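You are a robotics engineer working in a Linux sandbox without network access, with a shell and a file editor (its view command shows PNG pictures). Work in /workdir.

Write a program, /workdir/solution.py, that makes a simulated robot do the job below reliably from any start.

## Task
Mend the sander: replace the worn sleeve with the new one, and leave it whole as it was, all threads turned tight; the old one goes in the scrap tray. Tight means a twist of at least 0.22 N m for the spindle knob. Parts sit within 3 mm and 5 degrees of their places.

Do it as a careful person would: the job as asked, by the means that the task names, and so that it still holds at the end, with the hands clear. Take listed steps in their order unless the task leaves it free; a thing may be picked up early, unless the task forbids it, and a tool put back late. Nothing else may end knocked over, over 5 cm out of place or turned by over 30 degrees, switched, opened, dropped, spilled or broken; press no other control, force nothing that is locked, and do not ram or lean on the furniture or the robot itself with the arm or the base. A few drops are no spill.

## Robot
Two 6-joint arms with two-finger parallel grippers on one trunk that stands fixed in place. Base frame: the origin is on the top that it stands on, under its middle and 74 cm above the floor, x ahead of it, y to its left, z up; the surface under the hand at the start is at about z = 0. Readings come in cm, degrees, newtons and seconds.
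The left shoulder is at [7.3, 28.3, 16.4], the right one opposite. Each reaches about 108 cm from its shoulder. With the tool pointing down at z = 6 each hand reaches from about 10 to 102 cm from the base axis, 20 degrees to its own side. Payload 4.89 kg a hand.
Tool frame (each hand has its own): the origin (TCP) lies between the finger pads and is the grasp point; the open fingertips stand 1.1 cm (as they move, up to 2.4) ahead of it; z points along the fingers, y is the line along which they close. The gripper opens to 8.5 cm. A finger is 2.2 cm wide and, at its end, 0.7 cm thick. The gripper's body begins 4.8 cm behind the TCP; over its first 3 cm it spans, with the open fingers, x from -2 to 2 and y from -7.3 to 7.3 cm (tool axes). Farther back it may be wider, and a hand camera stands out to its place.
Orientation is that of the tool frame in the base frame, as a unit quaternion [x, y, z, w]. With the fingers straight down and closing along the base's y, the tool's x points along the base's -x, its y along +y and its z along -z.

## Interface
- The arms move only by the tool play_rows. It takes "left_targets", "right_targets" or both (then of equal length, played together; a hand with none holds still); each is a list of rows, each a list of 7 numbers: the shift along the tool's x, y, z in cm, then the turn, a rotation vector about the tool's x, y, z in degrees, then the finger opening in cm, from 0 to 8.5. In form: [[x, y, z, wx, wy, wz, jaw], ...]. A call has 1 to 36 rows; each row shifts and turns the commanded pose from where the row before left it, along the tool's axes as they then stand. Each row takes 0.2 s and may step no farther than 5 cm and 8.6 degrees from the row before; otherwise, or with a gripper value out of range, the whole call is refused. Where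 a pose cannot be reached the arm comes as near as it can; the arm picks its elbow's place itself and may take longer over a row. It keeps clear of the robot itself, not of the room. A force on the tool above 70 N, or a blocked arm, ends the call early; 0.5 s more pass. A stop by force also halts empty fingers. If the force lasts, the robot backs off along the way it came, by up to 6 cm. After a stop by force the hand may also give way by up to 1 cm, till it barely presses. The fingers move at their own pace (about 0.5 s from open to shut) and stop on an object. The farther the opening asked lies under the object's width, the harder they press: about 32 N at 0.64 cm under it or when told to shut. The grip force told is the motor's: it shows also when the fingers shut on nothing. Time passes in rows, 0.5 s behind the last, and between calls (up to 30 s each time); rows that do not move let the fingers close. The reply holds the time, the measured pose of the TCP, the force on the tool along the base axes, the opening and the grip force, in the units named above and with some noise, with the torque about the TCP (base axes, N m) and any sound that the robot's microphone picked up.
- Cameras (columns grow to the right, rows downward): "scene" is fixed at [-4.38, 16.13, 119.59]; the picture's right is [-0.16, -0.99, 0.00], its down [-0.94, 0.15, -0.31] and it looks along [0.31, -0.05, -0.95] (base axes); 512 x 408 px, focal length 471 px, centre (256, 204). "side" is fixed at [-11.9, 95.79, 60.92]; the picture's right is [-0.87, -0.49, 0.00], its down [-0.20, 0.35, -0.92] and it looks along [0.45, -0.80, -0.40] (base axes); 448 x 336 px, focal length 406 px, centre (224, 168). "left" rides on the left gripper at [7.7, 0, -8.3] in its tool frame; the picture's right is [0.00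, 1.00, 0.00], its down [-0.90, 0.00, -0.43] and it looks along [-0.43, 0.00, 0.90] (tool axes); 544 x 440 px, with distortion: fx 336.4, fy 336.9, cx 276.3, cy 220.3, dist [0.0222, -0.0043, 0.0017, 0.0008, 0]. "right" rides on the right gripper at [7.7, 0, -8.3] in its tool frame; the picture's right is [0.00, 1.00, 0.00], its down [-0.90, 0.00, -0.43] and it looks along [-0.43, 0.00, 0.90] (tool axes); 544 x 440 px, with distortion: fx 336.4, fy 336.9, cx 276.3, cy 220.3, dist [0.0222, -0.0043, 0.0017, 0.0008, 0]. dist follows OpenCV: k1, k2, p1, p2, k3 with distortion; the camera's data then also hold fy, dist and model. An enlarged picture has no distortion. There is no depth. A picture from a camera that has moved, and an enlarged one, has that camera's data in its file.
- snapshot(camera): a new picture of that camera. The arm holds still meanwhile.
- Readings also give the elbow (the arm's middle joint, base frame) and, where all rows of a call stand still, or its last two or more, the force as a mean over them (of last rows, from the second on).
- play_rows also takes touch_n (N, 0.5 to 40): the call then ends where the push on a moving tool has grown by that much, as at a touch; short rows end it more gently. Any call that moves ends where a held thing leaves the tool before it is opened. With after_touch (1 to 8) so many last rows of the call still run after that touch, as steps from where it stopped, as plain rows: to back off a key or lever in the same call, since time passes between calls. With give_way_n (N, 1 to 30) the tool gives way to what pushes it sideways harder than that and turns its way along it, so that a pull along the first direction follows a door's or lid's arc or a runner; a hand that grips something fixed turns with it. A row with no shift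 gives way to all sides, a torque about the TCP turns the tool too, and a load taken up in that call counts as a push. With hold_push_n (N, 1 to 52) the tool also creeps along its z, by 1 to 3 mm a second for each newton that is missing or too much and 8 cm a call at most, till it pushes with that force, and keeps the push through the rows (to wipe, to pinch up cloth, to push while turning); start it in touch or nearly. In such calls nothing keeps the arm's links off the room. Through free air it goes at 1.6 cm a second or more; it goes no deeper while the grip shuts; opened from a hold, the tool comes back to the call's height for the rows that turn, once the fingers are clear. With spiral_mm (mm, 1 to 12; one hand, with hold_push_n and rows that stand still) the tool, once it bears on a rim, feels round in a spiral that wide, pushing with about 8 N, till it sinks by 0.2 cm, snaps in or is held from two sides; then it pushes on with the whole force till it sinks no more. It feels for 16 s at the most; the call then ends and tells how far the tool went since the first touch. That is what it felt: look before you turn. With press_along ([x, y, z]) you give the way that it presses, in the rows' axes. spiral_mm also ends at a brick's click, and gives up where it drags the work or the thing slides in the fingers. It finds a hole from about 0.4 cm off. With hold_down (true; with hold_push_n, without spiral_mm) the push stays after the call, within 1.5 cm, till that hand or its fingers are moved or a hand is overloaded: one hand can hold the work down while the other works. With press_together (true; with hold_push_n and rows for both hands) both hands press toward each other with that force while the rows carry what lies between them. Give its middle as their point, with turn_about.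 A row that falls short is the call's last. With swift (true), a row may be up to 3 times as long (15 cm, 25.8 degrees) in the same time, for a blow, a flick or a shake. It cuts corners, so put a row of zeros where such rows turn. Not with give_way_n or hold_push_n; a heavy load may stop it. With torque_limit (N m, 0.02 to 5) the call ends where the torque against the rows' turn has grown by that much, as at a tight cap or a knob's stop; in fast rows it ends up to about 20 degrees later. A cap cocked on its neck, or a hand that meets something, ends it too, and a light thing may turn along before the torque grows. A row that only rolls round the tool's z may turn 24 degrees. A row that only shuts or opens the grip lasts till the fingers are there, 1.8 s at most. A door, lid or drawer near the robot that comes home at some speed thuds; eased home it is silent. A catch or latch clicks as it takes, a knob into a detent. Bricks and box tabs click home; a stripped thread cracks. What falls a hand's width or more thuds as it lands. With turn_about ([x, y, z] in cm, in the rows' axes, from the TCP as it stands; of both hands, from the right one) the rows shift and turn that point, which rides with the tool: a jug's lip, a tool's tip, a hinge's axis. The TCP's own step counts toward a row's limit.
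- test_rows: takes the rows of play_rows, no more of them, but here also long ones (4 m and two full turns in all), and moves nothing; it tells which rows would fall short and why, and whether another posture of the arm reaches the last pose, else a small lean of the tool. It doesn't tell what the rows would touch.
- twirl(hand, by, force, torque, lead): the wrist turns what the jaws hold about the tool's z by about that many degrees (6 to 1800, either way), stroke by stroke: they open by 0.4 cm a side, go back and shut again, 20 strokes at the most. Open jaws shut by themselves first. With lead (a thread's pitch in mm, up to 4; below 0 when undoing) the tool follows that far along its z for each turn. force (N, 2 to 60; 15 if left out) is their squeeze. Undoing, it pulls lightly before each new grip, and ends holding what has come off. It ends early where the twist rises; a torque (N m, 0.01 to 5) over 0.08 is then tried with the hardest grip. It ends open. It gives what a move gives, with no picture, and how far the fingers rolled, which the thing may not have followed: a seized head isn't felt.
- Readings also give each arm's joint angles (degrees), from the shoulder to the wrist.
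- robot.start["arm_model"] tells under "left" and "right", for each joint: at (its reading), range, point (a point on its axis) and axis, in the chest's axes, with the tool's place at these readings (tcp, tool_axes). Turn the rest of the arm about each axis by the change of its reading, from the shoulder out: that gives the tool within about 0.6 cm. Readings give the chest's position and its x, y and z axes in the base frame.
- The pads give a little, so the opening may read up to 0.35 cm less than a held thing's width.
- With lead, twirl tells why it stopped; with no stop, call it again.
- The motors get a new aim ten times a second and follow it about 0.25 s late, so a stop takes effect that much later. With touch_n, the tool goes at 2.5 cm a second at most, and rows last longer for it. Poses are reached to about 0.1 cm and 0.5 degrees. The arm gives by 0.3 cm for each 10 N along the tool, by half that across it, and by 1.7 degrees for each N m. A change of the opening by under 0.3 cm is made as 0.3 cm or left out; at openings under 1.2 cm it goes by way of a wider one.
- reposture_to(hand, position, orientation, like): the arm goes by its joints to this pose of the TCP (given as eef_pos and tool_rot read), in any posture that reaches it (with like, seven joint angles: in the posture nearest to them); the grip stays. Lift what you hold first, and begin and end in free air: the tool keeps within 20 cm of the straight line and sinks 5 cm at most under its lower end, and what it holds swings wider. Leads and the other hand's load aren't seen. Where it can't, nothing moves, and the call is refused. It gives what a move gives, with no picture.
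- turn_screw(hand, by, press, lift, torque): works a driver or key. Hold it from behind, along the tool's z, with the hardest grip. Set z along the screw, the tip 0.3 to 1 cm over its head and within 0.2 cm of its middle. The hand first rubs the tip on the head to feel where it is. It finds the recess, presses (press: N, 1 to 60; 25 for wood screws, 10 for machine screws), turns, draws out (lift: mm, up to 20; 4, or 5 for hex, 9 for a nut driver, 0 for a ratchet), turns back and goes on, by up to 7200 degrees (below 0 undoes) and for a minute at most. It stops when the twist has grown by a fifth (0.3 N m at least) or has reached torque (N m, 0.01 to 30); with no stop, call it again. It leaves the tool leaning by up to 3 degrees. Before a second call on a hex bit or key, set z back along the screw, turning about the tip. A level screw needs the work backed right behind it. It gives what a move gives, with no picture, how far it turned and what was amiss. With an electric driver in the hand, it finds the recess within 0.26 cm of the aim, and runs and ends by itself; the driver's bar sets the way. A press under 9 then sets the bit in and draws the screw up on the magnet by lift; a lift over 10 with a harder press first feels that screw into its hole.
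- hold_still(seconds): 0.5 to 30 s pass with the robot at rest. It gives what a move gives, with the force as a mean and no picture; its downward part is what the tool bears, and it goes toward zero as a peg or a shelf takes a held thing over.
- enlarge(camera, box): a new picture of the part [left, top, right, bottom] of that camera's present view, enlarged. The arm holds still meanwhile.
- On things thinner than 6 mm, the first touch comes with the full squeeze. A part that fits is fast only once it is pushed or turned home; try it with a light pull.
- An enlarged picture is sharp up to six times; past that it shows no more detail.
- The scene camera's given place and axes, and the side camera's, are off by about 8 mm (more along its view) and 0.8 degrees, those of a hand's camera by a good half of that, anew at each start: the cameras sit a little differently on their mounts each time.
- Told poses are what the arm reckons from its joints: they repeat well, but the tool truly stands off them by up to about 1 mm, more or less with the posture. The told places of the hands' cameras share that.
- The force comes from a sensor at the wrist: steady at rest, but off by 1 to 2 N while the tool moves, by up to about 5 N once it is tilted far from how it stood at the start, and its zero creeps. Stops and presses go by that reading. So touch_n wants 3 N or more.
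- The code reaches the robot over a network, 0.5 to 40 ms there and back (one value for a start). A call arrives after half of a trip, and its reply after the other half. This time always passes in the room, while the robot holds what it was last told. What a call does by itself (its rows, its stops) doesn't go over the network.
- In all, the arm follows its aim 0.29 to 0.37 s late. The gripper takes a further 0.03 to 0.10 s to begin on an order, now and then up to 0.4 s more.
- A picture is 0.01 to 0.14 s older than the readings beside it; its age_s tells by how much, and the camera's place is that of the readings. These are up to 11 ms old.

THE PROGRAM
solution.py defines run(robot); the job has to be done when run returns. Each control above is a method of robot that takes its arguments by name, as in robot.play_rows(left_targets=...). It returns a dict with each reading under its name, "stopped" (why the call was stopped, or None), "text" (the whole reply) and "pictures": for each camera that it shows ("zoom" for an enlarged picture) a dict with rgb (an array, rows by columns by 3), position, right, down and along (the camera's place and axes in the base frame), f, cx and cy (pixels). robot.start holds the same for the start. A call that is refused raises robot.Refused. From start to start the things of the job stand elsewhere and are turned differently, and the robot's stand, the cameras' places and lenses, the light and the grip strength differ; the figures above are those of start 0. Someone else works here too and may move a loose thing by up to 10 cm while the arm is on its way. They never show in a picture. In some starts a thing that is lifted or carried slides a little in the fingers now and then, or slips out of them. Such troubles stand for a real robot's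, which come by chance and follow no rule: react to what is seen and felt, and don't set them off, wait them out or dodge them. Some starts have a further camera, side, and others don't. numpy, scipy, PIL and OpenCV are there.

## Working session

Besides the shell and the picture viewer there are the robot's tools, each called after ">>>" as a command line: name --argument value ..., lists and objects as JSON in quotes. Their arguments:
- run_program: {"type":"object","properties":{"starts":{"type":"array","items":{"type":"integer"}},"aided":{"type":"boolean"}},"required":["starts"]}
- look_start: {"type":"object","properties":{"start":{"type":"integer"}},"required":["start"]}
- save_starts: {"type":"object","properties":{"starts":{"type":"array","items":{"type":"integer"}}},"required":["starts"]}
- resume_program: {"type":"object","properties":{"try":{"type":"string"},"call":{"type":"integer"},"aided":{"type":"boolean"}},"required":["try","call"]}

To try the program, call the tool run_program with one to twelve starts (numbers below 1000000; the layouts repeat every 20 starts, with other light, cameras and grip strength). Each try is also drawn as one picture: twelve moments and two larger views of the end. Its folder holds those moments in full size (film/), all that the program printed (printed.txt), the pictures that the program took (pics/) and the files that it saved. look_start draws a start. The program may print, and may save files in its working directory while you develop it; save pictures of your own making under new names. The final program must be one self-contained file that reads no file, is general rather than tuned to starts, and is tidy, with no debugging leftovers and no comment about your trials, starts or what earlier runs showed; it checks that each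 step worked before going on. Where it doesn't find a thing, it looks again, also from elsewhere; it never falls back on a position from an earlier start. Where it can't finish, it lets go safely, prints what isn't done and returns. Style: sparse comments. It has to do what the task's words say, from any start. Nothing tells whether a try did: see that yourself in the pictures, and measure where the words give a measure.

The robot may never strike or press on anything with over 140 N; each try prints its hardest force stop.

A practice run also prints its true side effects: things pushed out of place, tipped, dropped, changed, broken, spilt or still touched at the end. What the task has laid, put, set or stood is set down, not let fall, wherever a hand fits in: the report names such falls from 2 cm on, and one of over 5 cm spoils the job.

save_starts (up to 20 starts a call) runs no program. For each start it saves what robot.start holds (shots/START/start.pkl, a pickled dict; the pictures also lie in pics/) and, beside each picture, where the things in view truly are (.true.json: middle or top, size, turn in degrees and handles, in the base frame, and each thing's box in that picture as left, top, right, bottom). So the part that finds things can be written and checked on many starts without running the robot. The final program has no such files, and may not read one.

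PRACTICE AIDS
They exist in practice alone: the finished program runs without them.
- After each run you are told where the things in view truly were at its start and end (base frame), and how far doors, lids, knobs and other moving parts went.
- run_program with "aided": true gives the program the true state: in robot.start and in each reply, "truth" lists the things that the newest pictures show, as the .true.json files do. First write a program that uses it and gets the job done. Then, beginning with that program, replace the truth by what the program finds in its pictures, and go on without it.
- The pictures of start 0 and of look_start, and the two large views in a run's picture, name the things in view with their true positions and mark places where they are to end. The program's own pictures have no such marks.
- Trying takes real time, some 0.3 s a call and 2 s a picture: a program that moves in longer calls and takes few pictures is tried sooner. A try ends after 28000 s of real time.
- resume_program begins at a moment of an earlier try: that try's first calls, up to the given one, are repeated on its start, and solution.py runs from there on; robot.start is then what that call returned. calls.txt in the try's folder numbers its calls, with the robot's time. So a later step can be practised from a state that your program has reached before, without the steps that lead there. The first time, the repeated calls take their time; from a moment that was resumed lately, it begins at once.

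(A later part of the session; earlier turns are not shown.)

View /tmp/m.png

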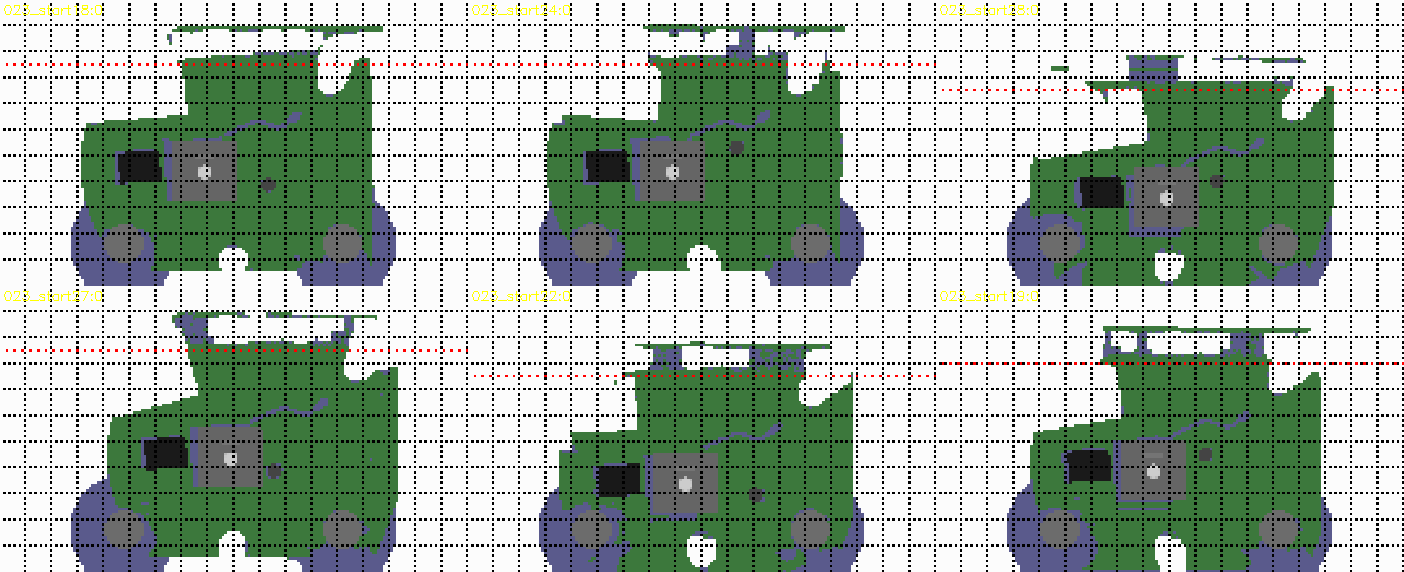

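```bash
cd /workdir && wc -l src/* && cat src/10_head* src/20_shapes* src/30_vision*
```

```text
   69 src/10_head.py
   93 src/20_shapes.py
  298 src/30_vision.py
  177 src/40_arm.py
  204 src/45_bench.py
  615 src/50_job.py
 1456 total
"""Replace the sleeve of a spindle sander. Lengths are in cm, angles in degrees."""
import contextlib
import copy
import itertools
from collections import namedtuple

import cv2
import numpy as np
from scipy.spatial import ConvexHull
from scipy.spatial.transform import Rotation

UP = np.array([0., 0., 1.])


def rot(axis, angle):
    return Rotation.from_euler(axis, angle, degrees=True).as_matrix()


def turned(vector):
    return Rotation.from_rotvec(vector).as_matrix()


def wrap(angle):
    return (angle + 180) % 360 - 180


def norm(v):
    return np.linalg.norm(v, axis=-1)


def at(xy, z):
    return np.array([xy[0], xy[1], z], float)


def ramp(x, low, high):
    return np.clip((x - low) / (high - low), 0, 1)


class Pose:
    def __init__(self, p=(0, 0, 0), R=np.eye(3)):
        self.p, self.R = np.array(p, float), np.array(R, float)

    def __call__(self, points):
        return np.asarray(points, float) @ self.R.T + self.p

    def __matmul__(self, other):
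        return Pose(self(other.p), self.R @ other.R)

    @property
    def inv(self):
        return Pose(-self.p @ self.R, self.R.T)

    @property
    def yaw(self):
        return np.degrees(np.arctan2(-self.R[0, 1], self.R[1, 1]))

    @property
    def pitch(self):
        return np.degrees(np.arctan2(self.R[2, 0], -self.R[2, 2]))

    @property
    def tilt(self):
        return np.degrees(np.arccos(np.clip(self.R[2, 2], -1, 1)))

    def moved(self, shift):
        return Pose(self.p + shift, self.R)

    def at_height(self, z):
        return Pose(at(self.p, z), self.R)


# ---------------------------------------------------------------- shapes

def block(xs, ys, zs):
    return np.array(list(itertools.product(xs, ys, zs)), float)


def circle(r, z, x=0., y=0., n=36):
    a = np.linspace(0, 2 * np.pi, n, endpoint=False)
    return np.c_[x + r * np.cos(a), y + r * np.sin(a), np.full(n, z)]


def cylinder(r, low, high):
    return np.r_[circle(r, low), circle(r, high)]


def rectangle(xs, ys, z):
    return block(xs, ys, [z])[[0, 2, 3, 1]]


class Solid:
    """A convex piece of a part."""

    def __init__(self, points):
        self.points = points
        self.faces = np.unique(ConvexHull(points).equations.round(6), axis=0)

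    def crossed(self, points, eye, behind):
        """Which sight lines pass through the piece, before the points or (behind) anywhere."""
        gap = points @ self.faces[:, :3].T + self.faces[:, 3] + .02
        rate = (eye - points) @ self.faces[:, :3].T
        t = -gap / np.where(np.abs(rate) < 1e-9, 1e-9, rate)
        enter = np.where(rate < 0, t, -9 if behind else 0).max(1)
        return np.where(rate >= 0, t, 1).min(1) > np.maximum(enter, -9 if behind else 0)


class Mark:
    """A closed edge on a face, across which the tone rises inward (sign 1) or outward (-1)."""

    def __init__(self, points, tone='any', sign=1):
        self.points, self.tone, self.sign = points, tone, sign


class Shape:
    """solids show an outline in the tone, hiders only hide; blob less holes is where the tone shows."""

    def __init__(self, tone='any', solids=(), hiders=(), marks=(), blob=None, holes=()):
        self.tone, self.marks, self.holes = tone, marks, holes
        self.solids = [Solid(points) for points in solids]
        self.hiders = self.solids + [Solid(points) for points in hiders]
        self.blob = solids if blob is None else blob
        self.points = np.concatenate([*solids, *hiders, *self.blob])
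        self.middle = (self.points.min(0) + self.points.max(0)) / 2
        self.size = norm(np.ptp(self.points, axis=0))

    def touches(self, points, margin):
        return any((points @ solid.faces[:, :3].T + solid.faces[:, 3]).max(1).min() < margin for solid in self.hiders)

    def raised(self, z):
        solids, hiders = ([solid.points + z * UP for solid in group] for group in (self.solids, self.hiders))
        marks = [Mark(mark.points + z * UP, mark.tone, mark.sign) for mark in self.marks]
        return Shape(self.tone, solids, hiders[len(solids):], marks)


# The sander's frame: origin on the bench under the spindle, x toward the guard's pins.
TABLE_TOP, SLEEVE_SEAT, WASHER_SEAT, KNOB_SEAT, SPINDLE_TIP = 11.2, 11.4, 19., 20.4, 22.3
TABLE_X, TABLE_Y = (-9.95, 11.42), (-11.95, 11.95)
TABLE = Shape('grey', marks=[Mark(rectangle(TABLE_X, TABLE_Y, 11.1), 'grey', 1)],
              blob=[block(TABLE_X, TABLE_Y, [10.2, 11.1])])
RING = Shape('red', hiders=[cylinder(2.4, TABLE_TOP, 19.4), cylinder(1.8, 19.4, 22.8)],
             marks=[Mark(circle(4, 11.22), 'red', 1)], blob=[circle(4.4, TABLE_TOP)])
GUARD_Y = (-3.585, 3.585)
GUARD = Shape('orange', [block((4, 7.8), GUARD_Y, (0, .8)), block((4, 4.37), GUARD_Y, (0, 12.9)),
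                         block((.42, 4.37), (3.3, 3.585), (0, 12.9)), block((.42, 4.37), (-3.585, -3.3), (0, 12.9)),
                         block((-2.38, 4.37), GUARD_Y, (12.85, 13.15)), block((.15, 4.3), (-.88, .88), (13.15, 15.57))],
              marks=[Mark(circle(.457, .8, 6.25, y)) for y in (-2.2, 2.2)])
KNOB_INSERT = [Mark(circle(.661, 2.45), 'brass'), Mark(circle(.412, 2.45), 'light', -1)]
KNOB_TOP = Shape(hiders=[cylinder(1.6, 1.3, 2.35), cylinder(1, 0, 1.3)], marks=KNOB_INSERT)
LOBES = np.array([[r * np.sin(a), r * np.cos(a), z] for r, z in ((1.5, 1.3), (1.66, 1.45), (1.66, 2.15), (1.5, 2.33))
                  for a in np.radians(np.add.outer(range(0, 360, 60), (-7, 7))).flat])
KNOB = Shape(solids=[LOBES, cylinder(1.02, 0, 1.3)], marks=[*KNOB_INSERT, Mark(circle(1.02, 0)), Mark(circle(.42, 0), 'light', -1)])
SLEEVE_RIM = [Mark(circle(2.14, 7.6), 'light'), Mark(circle(1.935, 7.6), 'light', -1)]
NEW_SLEEVE = Shape('red', [cylinder(2.14, 0, 7.3)], [cylinder(2.2, 7.3, 7.58)], SLEEVE_RIM,
                   blob=[cylinder(2.14, 0, 7.6)], holes=[circle(2.14, 7.6), circle(2.14, 0)[::-1]])
WORN_SLEEVE = Shape(solids=[cylinder(2.14, 0, 7.6)], marks=[Mark(circle(1.935, z), 'light', -1) for z in (0, 7.6)])
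WASHER_RIMS = [Mark(circle(r, z)) for r, z in ((2.31, 0), (2.31, .35), (1.19, .35), (1.208, 1.4))]
WASHER_BORE = [Mark(circle(.456, z), 'light', -1) for z in (0, 1.4)]
WASHER_TOP = Shape(hiders=[cylinder(1.17, .3, 1.4), cylinder(2.29, 0, .33)], marks=WASHER_RIMS + WASHER_BORE)
WASHER = Shape(solids=[cylinder(2.31, 0, .35), cylinder(1.2, .35, 1.4)], marks=WASHER_RIMS[2:] + WASHER_BORE)
TRAY_RIM = rectangle((-5.5, 5.5), (-7.55, 7.55), 2.85)
TRAY = Shape('grey', hiders=[block((-5.4, 5.4), (-7.4, 7.4), (0, .4))], marks=[Mark(TRAY_RIM, 'grey', 1)],
             blob=[TRAY_RIM])


# ---------------------------------------------------------------- vision

BENCH_CHROMA = np.array([.22, .27])


def chroma(rgb):
    log = np.log(cv2.GaussianBlur(rgb, (0, 0), .7) + 4)
    return log[..., 0] - log[..., 1], log[..., 1] - log[..., 2]


def colour_cast(rgb):
    """The camera's cast, from the brown of the bench."""
    x, y = chroma(rgb.astype(np.float32))
    brown = (x > .12) & (x < .6) & (y > .15) & (y < .6) & (y - x < .11) & (x - y < .15)
    if brown.mean() < .05:
        return np.zeros(2)
    return np.array([np.median(x[brown]), np.median(y[brown])]) - BENCH_CHROMA


def fingertip(opening):
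    return 2.45 - 1.25 * (opening / 8.5) ** 2.4


def finger_blocks(opening):
    half, tip = opening / 2, fingertip(opening)
    pad = block([-1.2, 1.2], [half - .08, half + .85], [tip, tip - 4.1])
    link = np.r_[block([-1, 1], [half + .3, half + 1.5], [tip - .6]),
                 block([-1.5, 1.5], [half + .2, half + 2.3], [tip - 4.1]),
                 block([-2.1, 2.1], [half * .8, 6.5], [-6])]
    return [b * [1, side, 1] for b in (pad, link) for side in (1, -1)]


def told_pose(picture):
    axes = np.c_[picture['right'], picture['down'], picture['along']]
    return Pose(picture['position'], Rotation.from_matrix(axes).as_matrix())


class View:
    """A hand camera's picture, with the camera's true mount and cast allowed for."""

    def __init__(self, picture, camera, tool, opening):
        self.camera, self.tool, self.mount = camera, tool, None
        self.told = told_pose(picture)
        self.f = float(picture['f'])
        self.centre = np.array([picture['cx'], picture['cy']]) - .5
        rgb = picture['rgb']
        if picture.get('dist') is not None:
            given, plain = (np.array([[self.f, 0, self.centre[0]], [0, fy, self.centre[1]], [0, 0, 1]])
                            for fy in (picture['fy'], self.f))
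            maps = cv2.initUndistortRectifyMap(given, np.array(picture['dist'], float), None, plain,
                                               rgb.shape[1::-1], cv2.CV_32FC1)
            rgb = cv2.remap(rgb, *maps, cv2.INTER_CUBIC, borderMode=cv2.BORDER_REPLICATE)
        self.rgb = rgb.astype(np.float32)
        self.size = np.array(rgb.shape[1::-1])
        x, y = chroma(self.rgb)
        x, y = x - float(camera.cast[0]), y - float(camera.cast[1])
        light = np.log(self.rgb.mean(2) + 8)
        grey = ramp(x + y, .27, .12)
        # Glare pales the guard, so the brighter a spot is, the less colour it needs to count as orange.
        vivid = ramp(x + y + .23 * np.log(self.rgb[..., 0] + 4), 1.73, 1.89)
        self.tones = {
            'light': light,
            'grey': grey,
            'any': np.log(self.rgb + 12),
            'orange': vivid * ramp(x, .12, .2) * ramp(x - y, .34, .2),
            'red': ramp(x - y, .1, .4) * ramp(x + y, .1, .3),
            'brass': light + .7 * ramp(y - x, .1, .5),
            'bench': (1 - grey) * (1 - vivid) * ramp(np.abs(y - x - .03), .18, .11),
        }
        self.clear = np.ones(light.shape, np.uint8)
        for points in finger_blocks(opening):
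            self.paint(self.clear, tool(points), 0)

    @property
    def eye(self):
        if self.mount is not self.camera.mount:
            self.mount, self.placed = self.camera.mount, self.told @ self.camera.mount
        return self.placed

    def project(self, points):
        q = self.eye.inv(points)
        return self.f * q[..., :2] / np.maximum(q[..., 2:], .5) + self.centre

    def on_level(self, pixel, z):
        ray = self.eye.R @ np.r_[(pixel - self.centre) / self.f, 1]
        return self.eye.p + ray * (z - self.eye.p[2]) / min(ray[2], -.05)

    def paint(self, image, points, value):
        hull = cv2.convexHull(np.clip(self.project(points) * 8, -1e5, 1e5).round().astype(np.int32))
        cv2.fillConvexPoly(image, hull, value, shift=3)

    def without(self, points):
        """The same view, blind where these points' hull lies."""
        view = copy.copy(self)
        view.clear = self.clear.copy()
        view.paint(view.clear, points, 0)
        return view

    def within(self, points):
        view = self.without(points)
        view.clear ^= self.clear
        return view

    def sees(self, pixels, margin=2):
        inside = ((pixels >= margin) & (pixels < self.size - 1 - margin)).all(-1)
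        u, v = np.moveaxis(np.clip(pixels, 0, self.size - 1).round().astype(int), -1, 0)
        return inside & (self.clear[v, u] > 0)

    def sample(self, image, pixels):
        return cv2.remap(image, pixels.astype(np.float32), None, cv2.INTER_LINEAR,
                         borderMode=cv2.BORDER_REPLICATE)


class Camera:
    def __init__(self, rgb):
        self.mount, self.cast = Pose(), colour_cast(rgb)


def along_loop(view, pose, loop):
    """Points a few pixels apart on a closed convex edge, with their outward normals in the picture."""
    pixels = view.project(pose(loop))
    sides = np.roll(pixels, -1, 0) - pixels
    lengths = np.minimum(norm(sides), 900) + 1e-6
    ends = np.cumsum(lengths)
    s = (np.arange(max(12, int(ends[-1] / 4))) + .5)
    s *= ends[-1] / len(s)
    i = np.searchsorted(ends, s)
    points = loop[i] + (np.roll(loop, -1, 0) - loop)[i] * (1 - (ends[i] - s) / lengths[i])[:, None]
    normals = sides[i] @ [[0, -1], [1, 0]] / (norm(sides[i])[:, None] + 1e-9)
    return points, normals * np.sign(np.sum(pixels[:, 0] * sides[:, 1] - pixels[:, 1] * sides[:, 0]))


def expected_edges(view, shape, pose):
    eye = pose.inv(view.eye.p)
    edges = []
    for solid in shape.solids:
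        hull = cv2.convexHull(view.project(pose(solid.points)).astype(np.float32), returnPoints=False)
        edges.append((solid.points[hull[:, 0]], shape.tone, 1, True))
    for mark in shape.marks:
        if abs(eye[2] - mark.points[0, 2]) > .3 * norm(eye - mark.points[0]):
            edges.append((mark.points, mark.tone, mark.sign, False))
    for loop, tone, sign, outline in edges:
        if len(loop) < 3:
            continue
        points, normals = along_loop(view, pose, loop)
        keep = view.sees(view.project(pose(points)))
        for solid in shape.hiders:
            keep &= ~solid.crossed(points, eye, outline)
        if keep.any():
            yield pose(points[keep]), normals[keep], tone, sign


def find_edges(view, points, normals, tone, sign, reach):
    """For each point, how far along its normal the edge lies (pixels), and how clear it is."""
    steps = np.arange(-reach - 3, reach + 3.1, .5)
    pixels = view.project(points)[:, None] + steps[:, None] * normals[:, None]
    level = view.sample(view.tones[tone], pixels)
    step = (level[:, :-8] + level[:, 2:-6] - level[:, 6:-2] - level[:, 8:]) / 2
    step = (norm(step) / 2 if step.ndim == 3 else step * sign) * view.sees(pixels[:, 4:-4], 0)
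    rows = np.arange(len(points))
    score = step
    if reach <= 3:
        colour = view.sample(view.rgb, pixels)
        score = norm(colour[:, 3:-5] - colour[:, 5:-3]) * (step > .25 * step.max(1, keepdims=True))
    best = 2 + np.argmax((score * np.exp(-.5 * (steps[4:-4] / reach) ** 2))[:, 2:-2], 1)
    a, b, c = (score[rows, best + k] for k in (-1, 0, 1))
    shift = np.clip((c - a) / np.maximum(2 * (2 * b - a - c), 1e-6), -.5, .5)
    strength = np.max([step[rows, best + k] for k in (-2, 0, 2)], 0)
    return steps[best + 4] + .5 * shift, ramp(strength, .04, .25)


def fit(views, shapes, pose, slack, reaches=(12, 8, 5, 3, 2, 2), axes=np.eye(3), mount_slack=(0,) * 6):
    """Move the shapes till their edges lie on those in the views; also the camera, given mount_slack.

    slack: the likely error of the pose along and about the axes. Gives the pose and the share of edges met.
    """
    spread = np.r_[slack, mount_slack] * np.tile(np.repeat([1, np.pi / 180], 3), 2)
    x, support = np.zeros(12), 0.
    camera = views[0].camera
    for reach in reaches:
        found = []
        for view, shape in itertools.product(views, shapes):
            eye = view.eye
            for points, normals, tone, sign in expected_edges(view, shape, pose):
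                off, weight = find_edges(view, points, normals, tone, sign, reach)
                q = eye.inv(points)
                g = np.c_[normals, -np.sum(normals * q[:, :2], 1) / q[:, 2]] * view.f / q[:, 2:]
                world = g @ eye.R.T
                found.append(np.c_[world @ axes, np.cross(points - pose.p, world) @ axes,
                                   -g, -np.cross(q, g), off, weight])
        found = np.concatenate(found) if found else np.zeros((0, 14))
        if len(found) < 10:
            return pose, 0.
        J, off, weight = found[:, :12] * spread, found[:, 12], found[:, 13]
        d = np.zeros(12)
        for scale in np.geomspace(reach, max(.4, reach / 8), 6):
            w = weight / (1 + ((off - J @ d) / scale) ** 2) ** 2 / (9 * scale ** 2)
            d = np.linalg.solve(J.T * w @ J + np.eye(12), J.T @ (w * off) - x)
        support = np.mean(weight * (np.abs(off - J @ d) < 1.2))
        x, d = x + d, d * spread
        pose = Pose(pose.p + axes @ d[:3], turned(axes @ d[3:6]) @ pose.R)
        camera.mount = camera.mount @ Pose(d[6:9], turned(d[9:]))
    return pose, support


def resting(shape, R, xy, level):
    """The pose in which the shape, turned by R, has its middle over xy and rests on that level."""
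    return Pose(at(xy - (R @ shape.middle)[:2], level - (shape.points @ R[2]).min()), R)


def drawn(view, shape, pose):
    image = np.zeros_like(view.clear)
    for points in shape.blob:
        view.paint(image, pose(points), 1)
    for loop in shape.holes:
        a, b, c = pose(loop[:3])
        if np.cross(b - a, c - b) @ (view.eye.p - a) > 0:
            view.paint(image, pose(loop), 0)
    return image


def centroid(image):
    m = cv2.moments(image, True)
    return np.array([m['m10'], m['m01']]) / max(m['m00'], 1), m['m00']


def match_blob(view, shape, blob, R, level):
    """Lay the resting shape over a patch of its tone; gives the overlap and the pose."""
    centre, area = centroid(blob)
    height = resting(shape, R, np.zeros(2), level)(shape.middle)[2]
    aim = centre
    for _ in range(3):
        pose = resting(shape, R, view.on_level(aim, height)[:2], level)
        whole = drawn(view, shape, pose)
        image = whole & view.clear
        middle, size = centroid(image)
        if not .25 * area < size < 4 * area:
            return 0, pose
        aim = aim + centre - middle
    shared = cv2.countNonZero(image & blob)
    return shared / (area + size - shared) * min(1, 1.5 * size / cv2.countNonZero(whole)), pose


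def by_colour(view, shape, turns, level):
    """Poses at which the shape may rest on that level, with their overlap; a few for each patch of its tone."""
    mask = (view.tones[shape.tone] > .5).astype(np.uint8) & view.clear
    mask = cv2.morphologyEx(mask, cv2.MORPH_CLOSE, np.ones((3, 3), np.uint8))
    mask = cv2.morphologyEx(mask, cv2.MORPH_OPEN, cv2.getStructuringElement(cv2.MORPH_ELLIPSE, (5, 5)))
    count, labels, stats, centres = cv2.connectedComponentsWithStats(mask)
    found = []
    for k in range(1, count):
        span = shape.size * view.f / view.eye.inv(view.on_level(centres[k], level + 2))[2]
        if not max(50, .03 * span ** 2) < stats[k, cv2.CC_STAT_AREA] < 2 * span ** 2:
            continue
        blob = (labels == k).astype(np.uint8)
        matches = sorted((match_blob(view, shape, blob, R, level) for R in turns), key=lambda m: -m[0])
        found += [m for m in matches[:4] if m[0] > max(.35, matches[0][0] - .12)]
    return found


def edge_field(view, blur):
    """The picture's edges as vectors at twice their normal's angle, each edge of about the same weight."""
    level = cv2.GaussianBlur(view.tones['any'], (0, 0), 1)
    gx, gy = (cv2.Sobel(level, -1, *way, scale=1 / 8) for way in ((1, 0), (0, 1)))
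    field = np.dstack([(gx * gx - gy * gy).mean(2), (2 * gx * gy).mean(2)])
    size = norm(field)
    field *= (ramp(np.sqrt(size), .012, .05) * view.clear / (size + 1e-9))[..., None]
    return cv2.GaussianBlur(field, (0, 0), blur)


def by_edges(view, shape, turns, level):
    """Poses at which the shape, resting on that level, would explain edges in the picture, with a score."""
    centre = view.on_level(view.centre * [1, .7], level)
    scale = view.f / view.eye.inv(centre)[2]
    field = edge_field(view, .15 * scale)
    steps = np.arange(-44, 44, .4)
    shifts = block(steps, steps, [0])
    pixels = view.project(centre + shifts + shape.middle[2] * UP)
    busy = cv2.blur(norm(field), (int(5 * scale),) * 2)
    near = (view.sample(busy, pixels.reshape(len(steps), -1, 2)).ravel() > .1) & view.sees(pixels)
    shifts = shifts[near & (norm(centre + shifts - view.eye.p) < 1.6 * (view.eye.p[2] - level))][:30000]
    plain = copy.copy(view)
    plain.clear = np.ones_like(view.clear)
    found = []
    for R in turns if len(shifts) else ():
        pose = resting(shape, R, centre[:2], level)
        points, normals = (np.concatenate(group) for group in list(zip(*expected_edges(plain, shape, pose)))[:2])
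        some = slice(None, None, 1 + len(points) // 40)
        u, v = normals[some].T
        met = view.sample(field, view.project(points[some] + shifts[:, None]))
        score = (met[..., 0] @ (u * u - v * v) + met[..., 1] @ (2 * u * v)) / len(u)
        for _ in range(3):
            best = shifts[score.argmax()]
            found.append((score.max(), pose.moved(best)))
            score[norm(shifts - best) < 2] = -1
    return [(score, pose) for score, pose in found if score > .2]
```

```bash
cd /workdir && cat src/40_arm* src/45_bench*
```

```text
# ---------------------------------------------------------------- arms

WIDE_OPEN = 8.5
MAX_TWIST = 166
MIN_PITCH, MAX_PITCH = -42, 76


class Setback(Exception):
    """A step went wrong and may be tried again."""


class Lost(Setback):
    """The part is not where it was thought to be."""


class Failed(Exception):
    """The job can't be finished."""


def tool_pose(p, yaw, pitch=0):
    """Fingers down at pitch 0; a positive pitch lifts the camera's side."""
    return Pose(p, rot('z', yaw) @ rot('y', pitch) @ np.diag([-1., 1., -1.]))


class Arm:
    def __init__(self, robot, hand, readings):
        self.robot, self.hand, self.readings = robot, hand, readings
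        model = robot.start['arm_model'][hand]
        self.base = np.array(model['point'][0][:2], float)
        plane = rot('z', model['at'][0] * model['axis'][0][2])
        self.wrist_offset = (np.array(model['tcp'][:2]) - self.base) @ plane[:2, 1]
        self.camera = Camera(robot.start['pictures'][hand]['rgb'])
        self.jaw, self.stops = WIDE_OPEN, 0
        self.held = self.grip = self.sander = None

    def read(self, name):
        return np.array(self.readings[f'{self.hand}_{name}'], float)

    @property
    def pose(self):
        return Pose(self.read('eef_pos'), Rotation.from_quat(self.read('tool_rot')).as_matrix())

    def heading(self, p):
        d = p[:2] - self.base
        return np.degrees(np.arctan2(d[1], d[0]) - np.arcsin(np.clip(self.wrist_offset / norm(d), -1, 1)))

    def twist(self, pose):
        """How far the last joint stands from the middle of its range."""
        return wrap(pose.yaw - self.heading(pose.p))

    def turn(self, start, goal):
        return self.heading(goal.p) + self.twist(goal) - self.heading(start.p) - self.twist(start)

    def play(self, rows, **limits):
        """Gives why the move stopped early, or None."""
        for i in range(0, len(rows), 36):
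            batch = [[float(v) for v in row] for row in rows[i:i + 36]]
            self.readings.update(self.robot.play_rows(**{f'{self.hand}_targets': batch}, **limits))
            stopped = self.readings['stopped']
            if stopped and 'left the tool' in stopped:
                raise Lost('it slipped out of the fingers')
            if stopped:
                return stopped
        return None

    def way(self, start, goal, step, angle):
        """Poses from start to goal, so far apart at most, with the wrist turning inside its range."""
        turn, shift = self.turn(start, goal), goal.p - start.p
        lean = Rotation.from_matrix((rot('z', turn) @ start.R).T @ goal.R).as_rotvec()
        n = int(max(1, np.ceil(norm(shift) / step), np.ceil(np.hypot(turn, np.degrees(norm(lean))) / angle)))
        return [Pose(start.p + shift * t, rot('z', turn * t) @ start.R @ turned(lean * t))
                for t in np.linspace(0, 1, n + 1)]

    def rows(self, poses, step, angle=8):
        legs = (self.way(*leg, step, angle) for leg in itertools.pairwise((self.pose, *poses)))
        steps = (a.inv @ b for leg in legs for a, b in itertools.pairwise(leg))
        return [[*step.p, *Rotation.from_matrix(step.R).as_rotvec(degrees=True), self.jaw] for step in steps]

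    def can(self, *poses):
        if any(abs(self.twist(pose)) > MAX_TWIST + 4 for pose in poses):
            return False
        rows = [[float(v) for v in row] for row in self.rows(poses, 30, 45)]
        try:
            return 'fall short' not in self.robot.test_rows(**{f'{self.hand}_targets': rows})['text']
        except self.robot.Refused:
            return False

    def error(self, goal):
        pose = self.pose
        return norm(pose.p - goal.p) + 8 * Rotation.from_matrix(pose.R.T @ goal.R).magnitude()

    def go(self, goal, step=4., fine=False, via=()):
        if self.held:
            step = min(step, 3.)
        for k in range(4):
            if self.error(goal) < (.1 if fine else .7 if k else .3):
                return
            stopped = self.play(self.rows([goal] if k else [*via, goal], step))
            if stopped:
                self.stops += 1
                raise (Setback if self.stops < 3 else Failed)(f'the {self.hand} arm was stopped: {stopped}')
        if self.error(goal) > .7:
            raise Setback(f'the {self.hand} arm fell short')

    def feel(self, shift, force, step=.4):
        """Move in a straight line till something resists twice at one place; tells whether it did."""
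        goal, way = self.pose.p + shift, shift / norm(shift)
        for touches in range(6):
            before = self.pose.p
            left = (goal - before) @ way
            n = int(np.ceil(left / step))
            if left < .05 or not self.play([[*(way @ self.pose.R * left / n), 0, 0, 0, self.jaw]] * n, touch_n=force):
                return False
            if touches and (self.pose.p - before) @ way < .1:
                break
        return True

    def roll(self, angle, rise=0., pace=23.5, **limits):
        n = int(np.ceil(abs(angle) / pace))
        return self.play([[0, 0, -rise / n, 0, 0, -angle / n, self.jaw]] * n, **limits)

    def set_jaw(self, opening):
        if opening != self.jaw:
            self.jaw = opening
            self.play([[0, 0, 0, 0, 0, 0, opening]])

    def grips(self, width):
        return max(width - .5, self.jaw + .1) < self.read('opening') < width + .45

    def back_off(self, distance=5):
        self.go(self.pose @ Pose(-distance * UP), step=1.5)

    def let_go(self, opening):
        self.held = self.grip = None
        self.set_jaw(opening)

    def look(self, zoom_on=None):
        """A picture from the hand, enlarged about a point if one is given."""
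        if zoom_on is None:
            picture = self.robot.snapshot(camera=self.hand)['pictures'][self.hand]
        else:
            start = self.robot.start
            first = start['pictures'][self.hand]
            then = Pose(start[f'{self.hand}_eef_pos'], Rotation.from_quat(start[f'{self.hand}_tool_rot']).as_matrix())
            q = (self.pose @ then.inv @ told_pose(first) @ self.camera.mount).inv(zoom_on)
            half = np.array([100, 81])
            middle = np.clip(first['f'] * q[:2] / q[2] + [first['cx'], first['cy']],
                             half, first['rgb'].shape[1::-1] - half).round()
            box = [int(v) for v in (*(middle - half), *(middle + half))]
            picture = self.robot.enlarge(camera=self.hand, box=box)['pictures']['zoom']
        return View(picture, self.camera, self.pose, self.read('opening'))

    def discs(self, pose, opening):
        """Fingertips, hand, line of sight and wrist at that pose as level discs: x, y, lowest z, radius."""
        half = opening / 2
        sides = [(half + .4, fingertip(opening), 1.1), (half + 1.4, -1, 1.5), (5.2, -3.5, 2.2)]
        hand = np.array([[0, side * y, z, r] for y, z, r in sides for side in (1, -1)]
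                        + [[0, 0, -4.8, 2.2], [4.5, 0, -4, 1.2], [7.7, 0, -7, 2.7], [0, 0, -9, 4], [0, 0, -18, 5.5]])
        sag = hand[:, 3:] * norm(pose.R[:2, 2]) * UP
        wrist = pose([0, 0, -24])
        outward, across, _ = rot('z', self.heading(wrist)).T
        link = np.cross(across, pose.R[:, 2])
        joint = wrist + 10 * link / norm(link)
        beside = joint - self.wrist_offset * across
        arm = np.array([wrist, joint, beside, beside + 8 * (UP - outward)]) - 5.5 * UP
        return np.r_[np.c_[pose(hand[:, :3]) - sag, hand[:, 3]], np.c_[arm, np.full(4, 6)]]

    def loaded(self, pose):
        """The discs, with one more for the held part."""
        if not self.held:
            return self.discs(pose, self.jaw)
        points = (pose @ self.grip)(self.held.whole.points)
        middle = (points.min(0) + points.max(0))[:2] / 2
        load = [*middle, points[:, 2].min(), norm(points[:, :2] - middle).max()]
        return np.r_[self.discs(pose, self.held.hold.width), [load]]


# ---------------------------------------------------------------- parts and bench

ALL_YAWS = range(-180, 180, 15)

# The point of a part that comes between the pads, how far ahead of the TCP, and the part's width there.
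# The fingers close along the axis that the part has tipped over, or at a skew to it just to get it into the open.
Hold = namedtuple('Hold', 'point ahead width skew', defaults=[0])


def farthest(discs):
    return (discs[2:, 0] + discs[2:, 3]).max()


class Part:
    """entry: how far above its seat it is free; grasp: its hold from above; rests: holds for each way to lie.

    shape is what shows of it from above, whole what shows from any side.
    """

    def __init__(self, name, shape, seat, entry, grasp, rests, whole=None, spins=(0,), is_round=True, is_tube=False):
        self.name, self.shape, self.whole = name, shape, whole or shape
        self.seat, self.entry, self.grasp, self.rests = seat, entry, grasp, rests
        self.is_round, self.is_tube, self.small = is_round, is_tube, shape.size < 8
        self.turns = [rot('z', yaw) @ rot(axis, tilt) @ rot('z', spin) for axis, tilt in rests for spin in spins
                      for yaw in ([0] if is_round and tilt % 180 == 0 else ALL_YAWS)]
        self.pose, self.hold, self.seated, self.lost_at = None, grasp, False, None

    def middle(self, pose=None):
        return (pose or self.pose)(self.shape.middle)

    @property
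    def askew(self):
        return self.hold is not self.grasp

    @property
    def seen(self):
        return self.whole if self.askew else self.shape

    @property
    def opened(self):
        return min(self.hold.width + 2.1 + abs(self.hold.skew) / 15 * self.is_tube, WIDE_OPEN)

    def holds(self):
        askew = self.rests[max(self.rests, key=lambda rest: rot(*rest)[2] @ self.pose.R[2])]
        return [self.grasp] if self.seated else [self.grasp, *askew] if self.pose.tilt < 12 else askew

    def grasps(self, level):
        """Poses of the tool for the present hold."""
        pose, hold = self.pose, self.hold
        if 12 < pose.tilt < 168:
            yaws = np.degrees(np.arctan2(pose.R[1, 2], pose.R[0, 2])) + hold.skew + np.array([0, 180])
        else:
            yaws = ALL_YAWS if self.is_round else [pose.yaw + 180, pose.yaw][:1 + self.askew]
        if not self.askew:
            return [tool_pose(pose(hold.point), yaw) for yaw in yaws]
        tools, half = [], self.opened / 2 + .4
        fingers = block((-.7, .7), (-half, half), np.arange(fingertip(self.opened) - .4, -5, -.7))
        for yaw, pitch in itertools.product(yaws, range(MIN_PITCH, MAX_PITCH - 10, 6)):
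            tool = tool_pose(pose(hold.point), yaw, pitch) @ Pose(-hold.ahead * UP)
            tips = tool(block((-1.1, 1.1), [0], [fingertip(hold.width)]))
            tool = tool.moved(max(0, level + .25 - tips[:, 2].min()) * UP)
            x, y, z = (tool.inv @ pose)(self.whole.points).T
            clear_of_palm = np.where(np.abs(x) < 2.6, z - .5 * np.abs(y) > -4.4, z > -6).all()
            if clear_of_palm and not self.whole.touches((pose.inv @ tool)(fingers), .5):
                tools.append(tool)
        return tools

    def upright_pitch(self, grip):
        """The tool's pitch at which the part would stand."""
        period = 180 if self.is_tube else 360
        lowest = (MIN_PITCH + MAX_PITCH - period) / 2
        return (grip.inv.pitch - lowest) % period + lowest

    def awkwardness(self, tool):
        if self.hold.skew or not self.askew:
            return (tool.pitch / 40) ** 2
        upright = self.upright_pitch(tool.inv @ self.pose)
        reached = np.clip(upright, MIN_PITCH + 4, MAX_PITCH - 6)
        return abs(upright - reached) / 2 + (tool.pitch / 40) ** 2 + (reached / 60) ** 2

    def attitudes(self, tool, grip):
        """Ways to set the held part down, from upright to how it lies now; only a small part may topple."""
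        if not self.askew:
            return [np.eye(3)]
        upright, hinge = self.upright_pitch(grip), rot('z', grip.inv.yaw)[:, 1]
        pitches = [] if self.hold.skew else np.arange(upright, tool.pitch, np.copysign(3, tool.pitch - upright))
        return [turned(np.radians(pitch - grip.inv.pitch) * hinge) for pitch in pitches
                if MIN_PITCH <= pitch <= MAX_PITCH and (self.small or abs(pitch - upright) < 10)] + [(tool @ grip).R]


class Bench:
    """What stands on the bench, in cells of 1 cm."""

    CORNER, CELLS, TALL = np.array([-10, -90]), (110, 180), 28.
    DEPTH = 42.5

    def __init__(self, parts, bases):
        self.parts, self.sander, self.tray = parts, None, None
        self.bases = [cylinder(7, 0, 12) + at(base, 0) for base in bases]
        self.xy = np.stack(np.meshgrid(*map(np.arange, self.CELLS), indexing='ij'), -1) + self.CORNER
        self.times_shown, self.times_bare = np.zeros((2, *self.CELLS))
        self.explained = np.any([norm(self.xy - base) < 21 for base in bases], 0)

    @property
    def free(self):
        return self.times_bare > .4 * self.times_shown

    @property
    def back(self):
        """The x that nothing may pass, as a wall stands behind the sander."""
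        return self.sander.p[0] + self.DEPTH if self.sander else np.inf

    def unblocked(self, view, level):
        """The view without the parts and the bits of the sander that may hide a loose thing on that level."""
        for part in self.parts:
            for points in (part.pose(solid.points) for solid in part.whole.hiders if part.pose):
                if points[:, 2].max() > level + 1:
                    view = view.without(points)
        view = view.without(self.sander(cylinder(2.3, TABLE_TOP, SPINDLE_TIP)))
        return view.without(self.sander(TABLE.points * [1.03, 1.03, 1])) if level < TABLE_TOP else view

    def note(self, view):
        view, light = self.unblocked(view, 0), view.tones['light']
        around = cv2.medianBlur((40 * light.clip(0, 6)).astype(np.uint8), 25) / 40
        plain = view.tones['bench'] * (light > around - .3)
        shown, bare = np.ones((2, *self.CELLS), bool)
        for shift in itertools.product((-.33, 0, .33), repeat=2):
            points = np.dstack([self.xy + shift, np.full(self.CELLS, .35)])
            pixels = view.project(points)
            shown &= view.sees(pixels) & (norm(points - view.eye.p) < 1.6 * view.eye.p[2])
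            bare &= view.sample(plain, pixels) > .5
        self.times_shown += shown
        self.times_bare += shown & bare

    def avoid(self, p):
        self.times_shown[norm(self.xy - p[:2]) < 3] = np.inf

    def under(self, points, margin):
        hull = ConvexHull(points[:, :2]).equations
        return (self.xy @ hull[:, :2].T + hull[:, 2]).max(-1) < margin

    def explain(self, points):
        self.explained |= self.under(points, 2.5)

    def things(self):
        yield from self.bases
        if self.sander:
            yield self.sander(TABLE.blob[0] + .2 * UP)
            yield self.sander(cylinder(1.9, 0, SPINDLE_TIP))
            yield self.sander(block((5.8, 6.7), (-2.7, 2.7), [13]))
        if self.tray:
            yield self.tray(TRAY_RIM)

    def heights(self, skip=None):
        """Unknown things count as tall, unless they are as thin as a cable."""
        heights = np.where(self.free, 0, 1.5)
        unknown = ~self.free & ~self.explained
        if self.sander:
            unknown &= ~self.under(self.sander(TABLE.blob[0]), 4.5)
        if self.tray:
            unknown &= ~self.under(self.tray(TRAY_RIM), 3)
        heights[cv2.morphologyEx(unknown.astype(np.uint8), cv2.MORPH_OPEN, np.ones((5, 5), np.uint8)) > 0] = self.TALL
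        standing = [part.pose(part.whole.points) for part in self.parts if part.pose and part is not skip]
        for points in [*self.things(), *standing]:
            heights = np.maximum(heights, self.under(points, .5) * points[:, 2].max())
        return heights

    def gaps(self, heights, discs):
        """Level distances from each disc to the things round it, and how high those stand above the disc."""
        near = (heights > 0) & (norm(self.xy - discs[:, :2].mean(0)) < 42)
        return norm(self.xy[near] - discs[:, None, :2]) - discs[:, 3:], heights[near] - discs[:, 2:3]

    def crowding(self, heights, discs):
        """How closely things stand round the discs; infinite if more than the fingertips might touch."""
        if discs[:2, 2].min() < -.5 or discs[2:, 2].min() < .8 or farthest(discs) > self.back:
            return np.inf
        gap, above = self.gaps(heights, discs)
        if ((gap < 0) & (above > 0))[2:].any():
            return np.inf
        return np.sum(np.where(above > -.3, np.maximum(3 - gap, 0), 0).max(1, initial=0) ** 2)

    def lift_needed(self, heights, discs):
        """How far the discs must rise to pass over what is near, and over a sleeve that someone may have moved."""
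        gap, above = self.gaps(heights, discs)
        return 2 + (above - 3 * np.maximum(gap - 1.5, 0)).max(initial=7 - discs[:, 2].min())

    def level(self, p):
        if self.sander:
            x, y, _ = self.sander.inv(p)
            if TABLE_X[0] < x < TABLE_X[1] and TABLE_Y[0] < y < TABLE_Y[1]:
                return TABLE_TOP
        return .4 if self.in_tray(p) else 0.

    def clearance(self, part, pose):
        return pose(part.whole.points)[:, 2].min() - self.level(part.middle(pose))

    def in_tray(self, p):
        return self.tray is not None and bool((np.abs(self.tray.inv(p)[:2]) < TRAY_RIM[2, :2] - 1).all())

    def includes(self, p):
        near = norm(self.xy - p[:2]) < 14
        return p[0] < self.back + 1.5 and self.free[near].sum() > .2 * near.sum()
```

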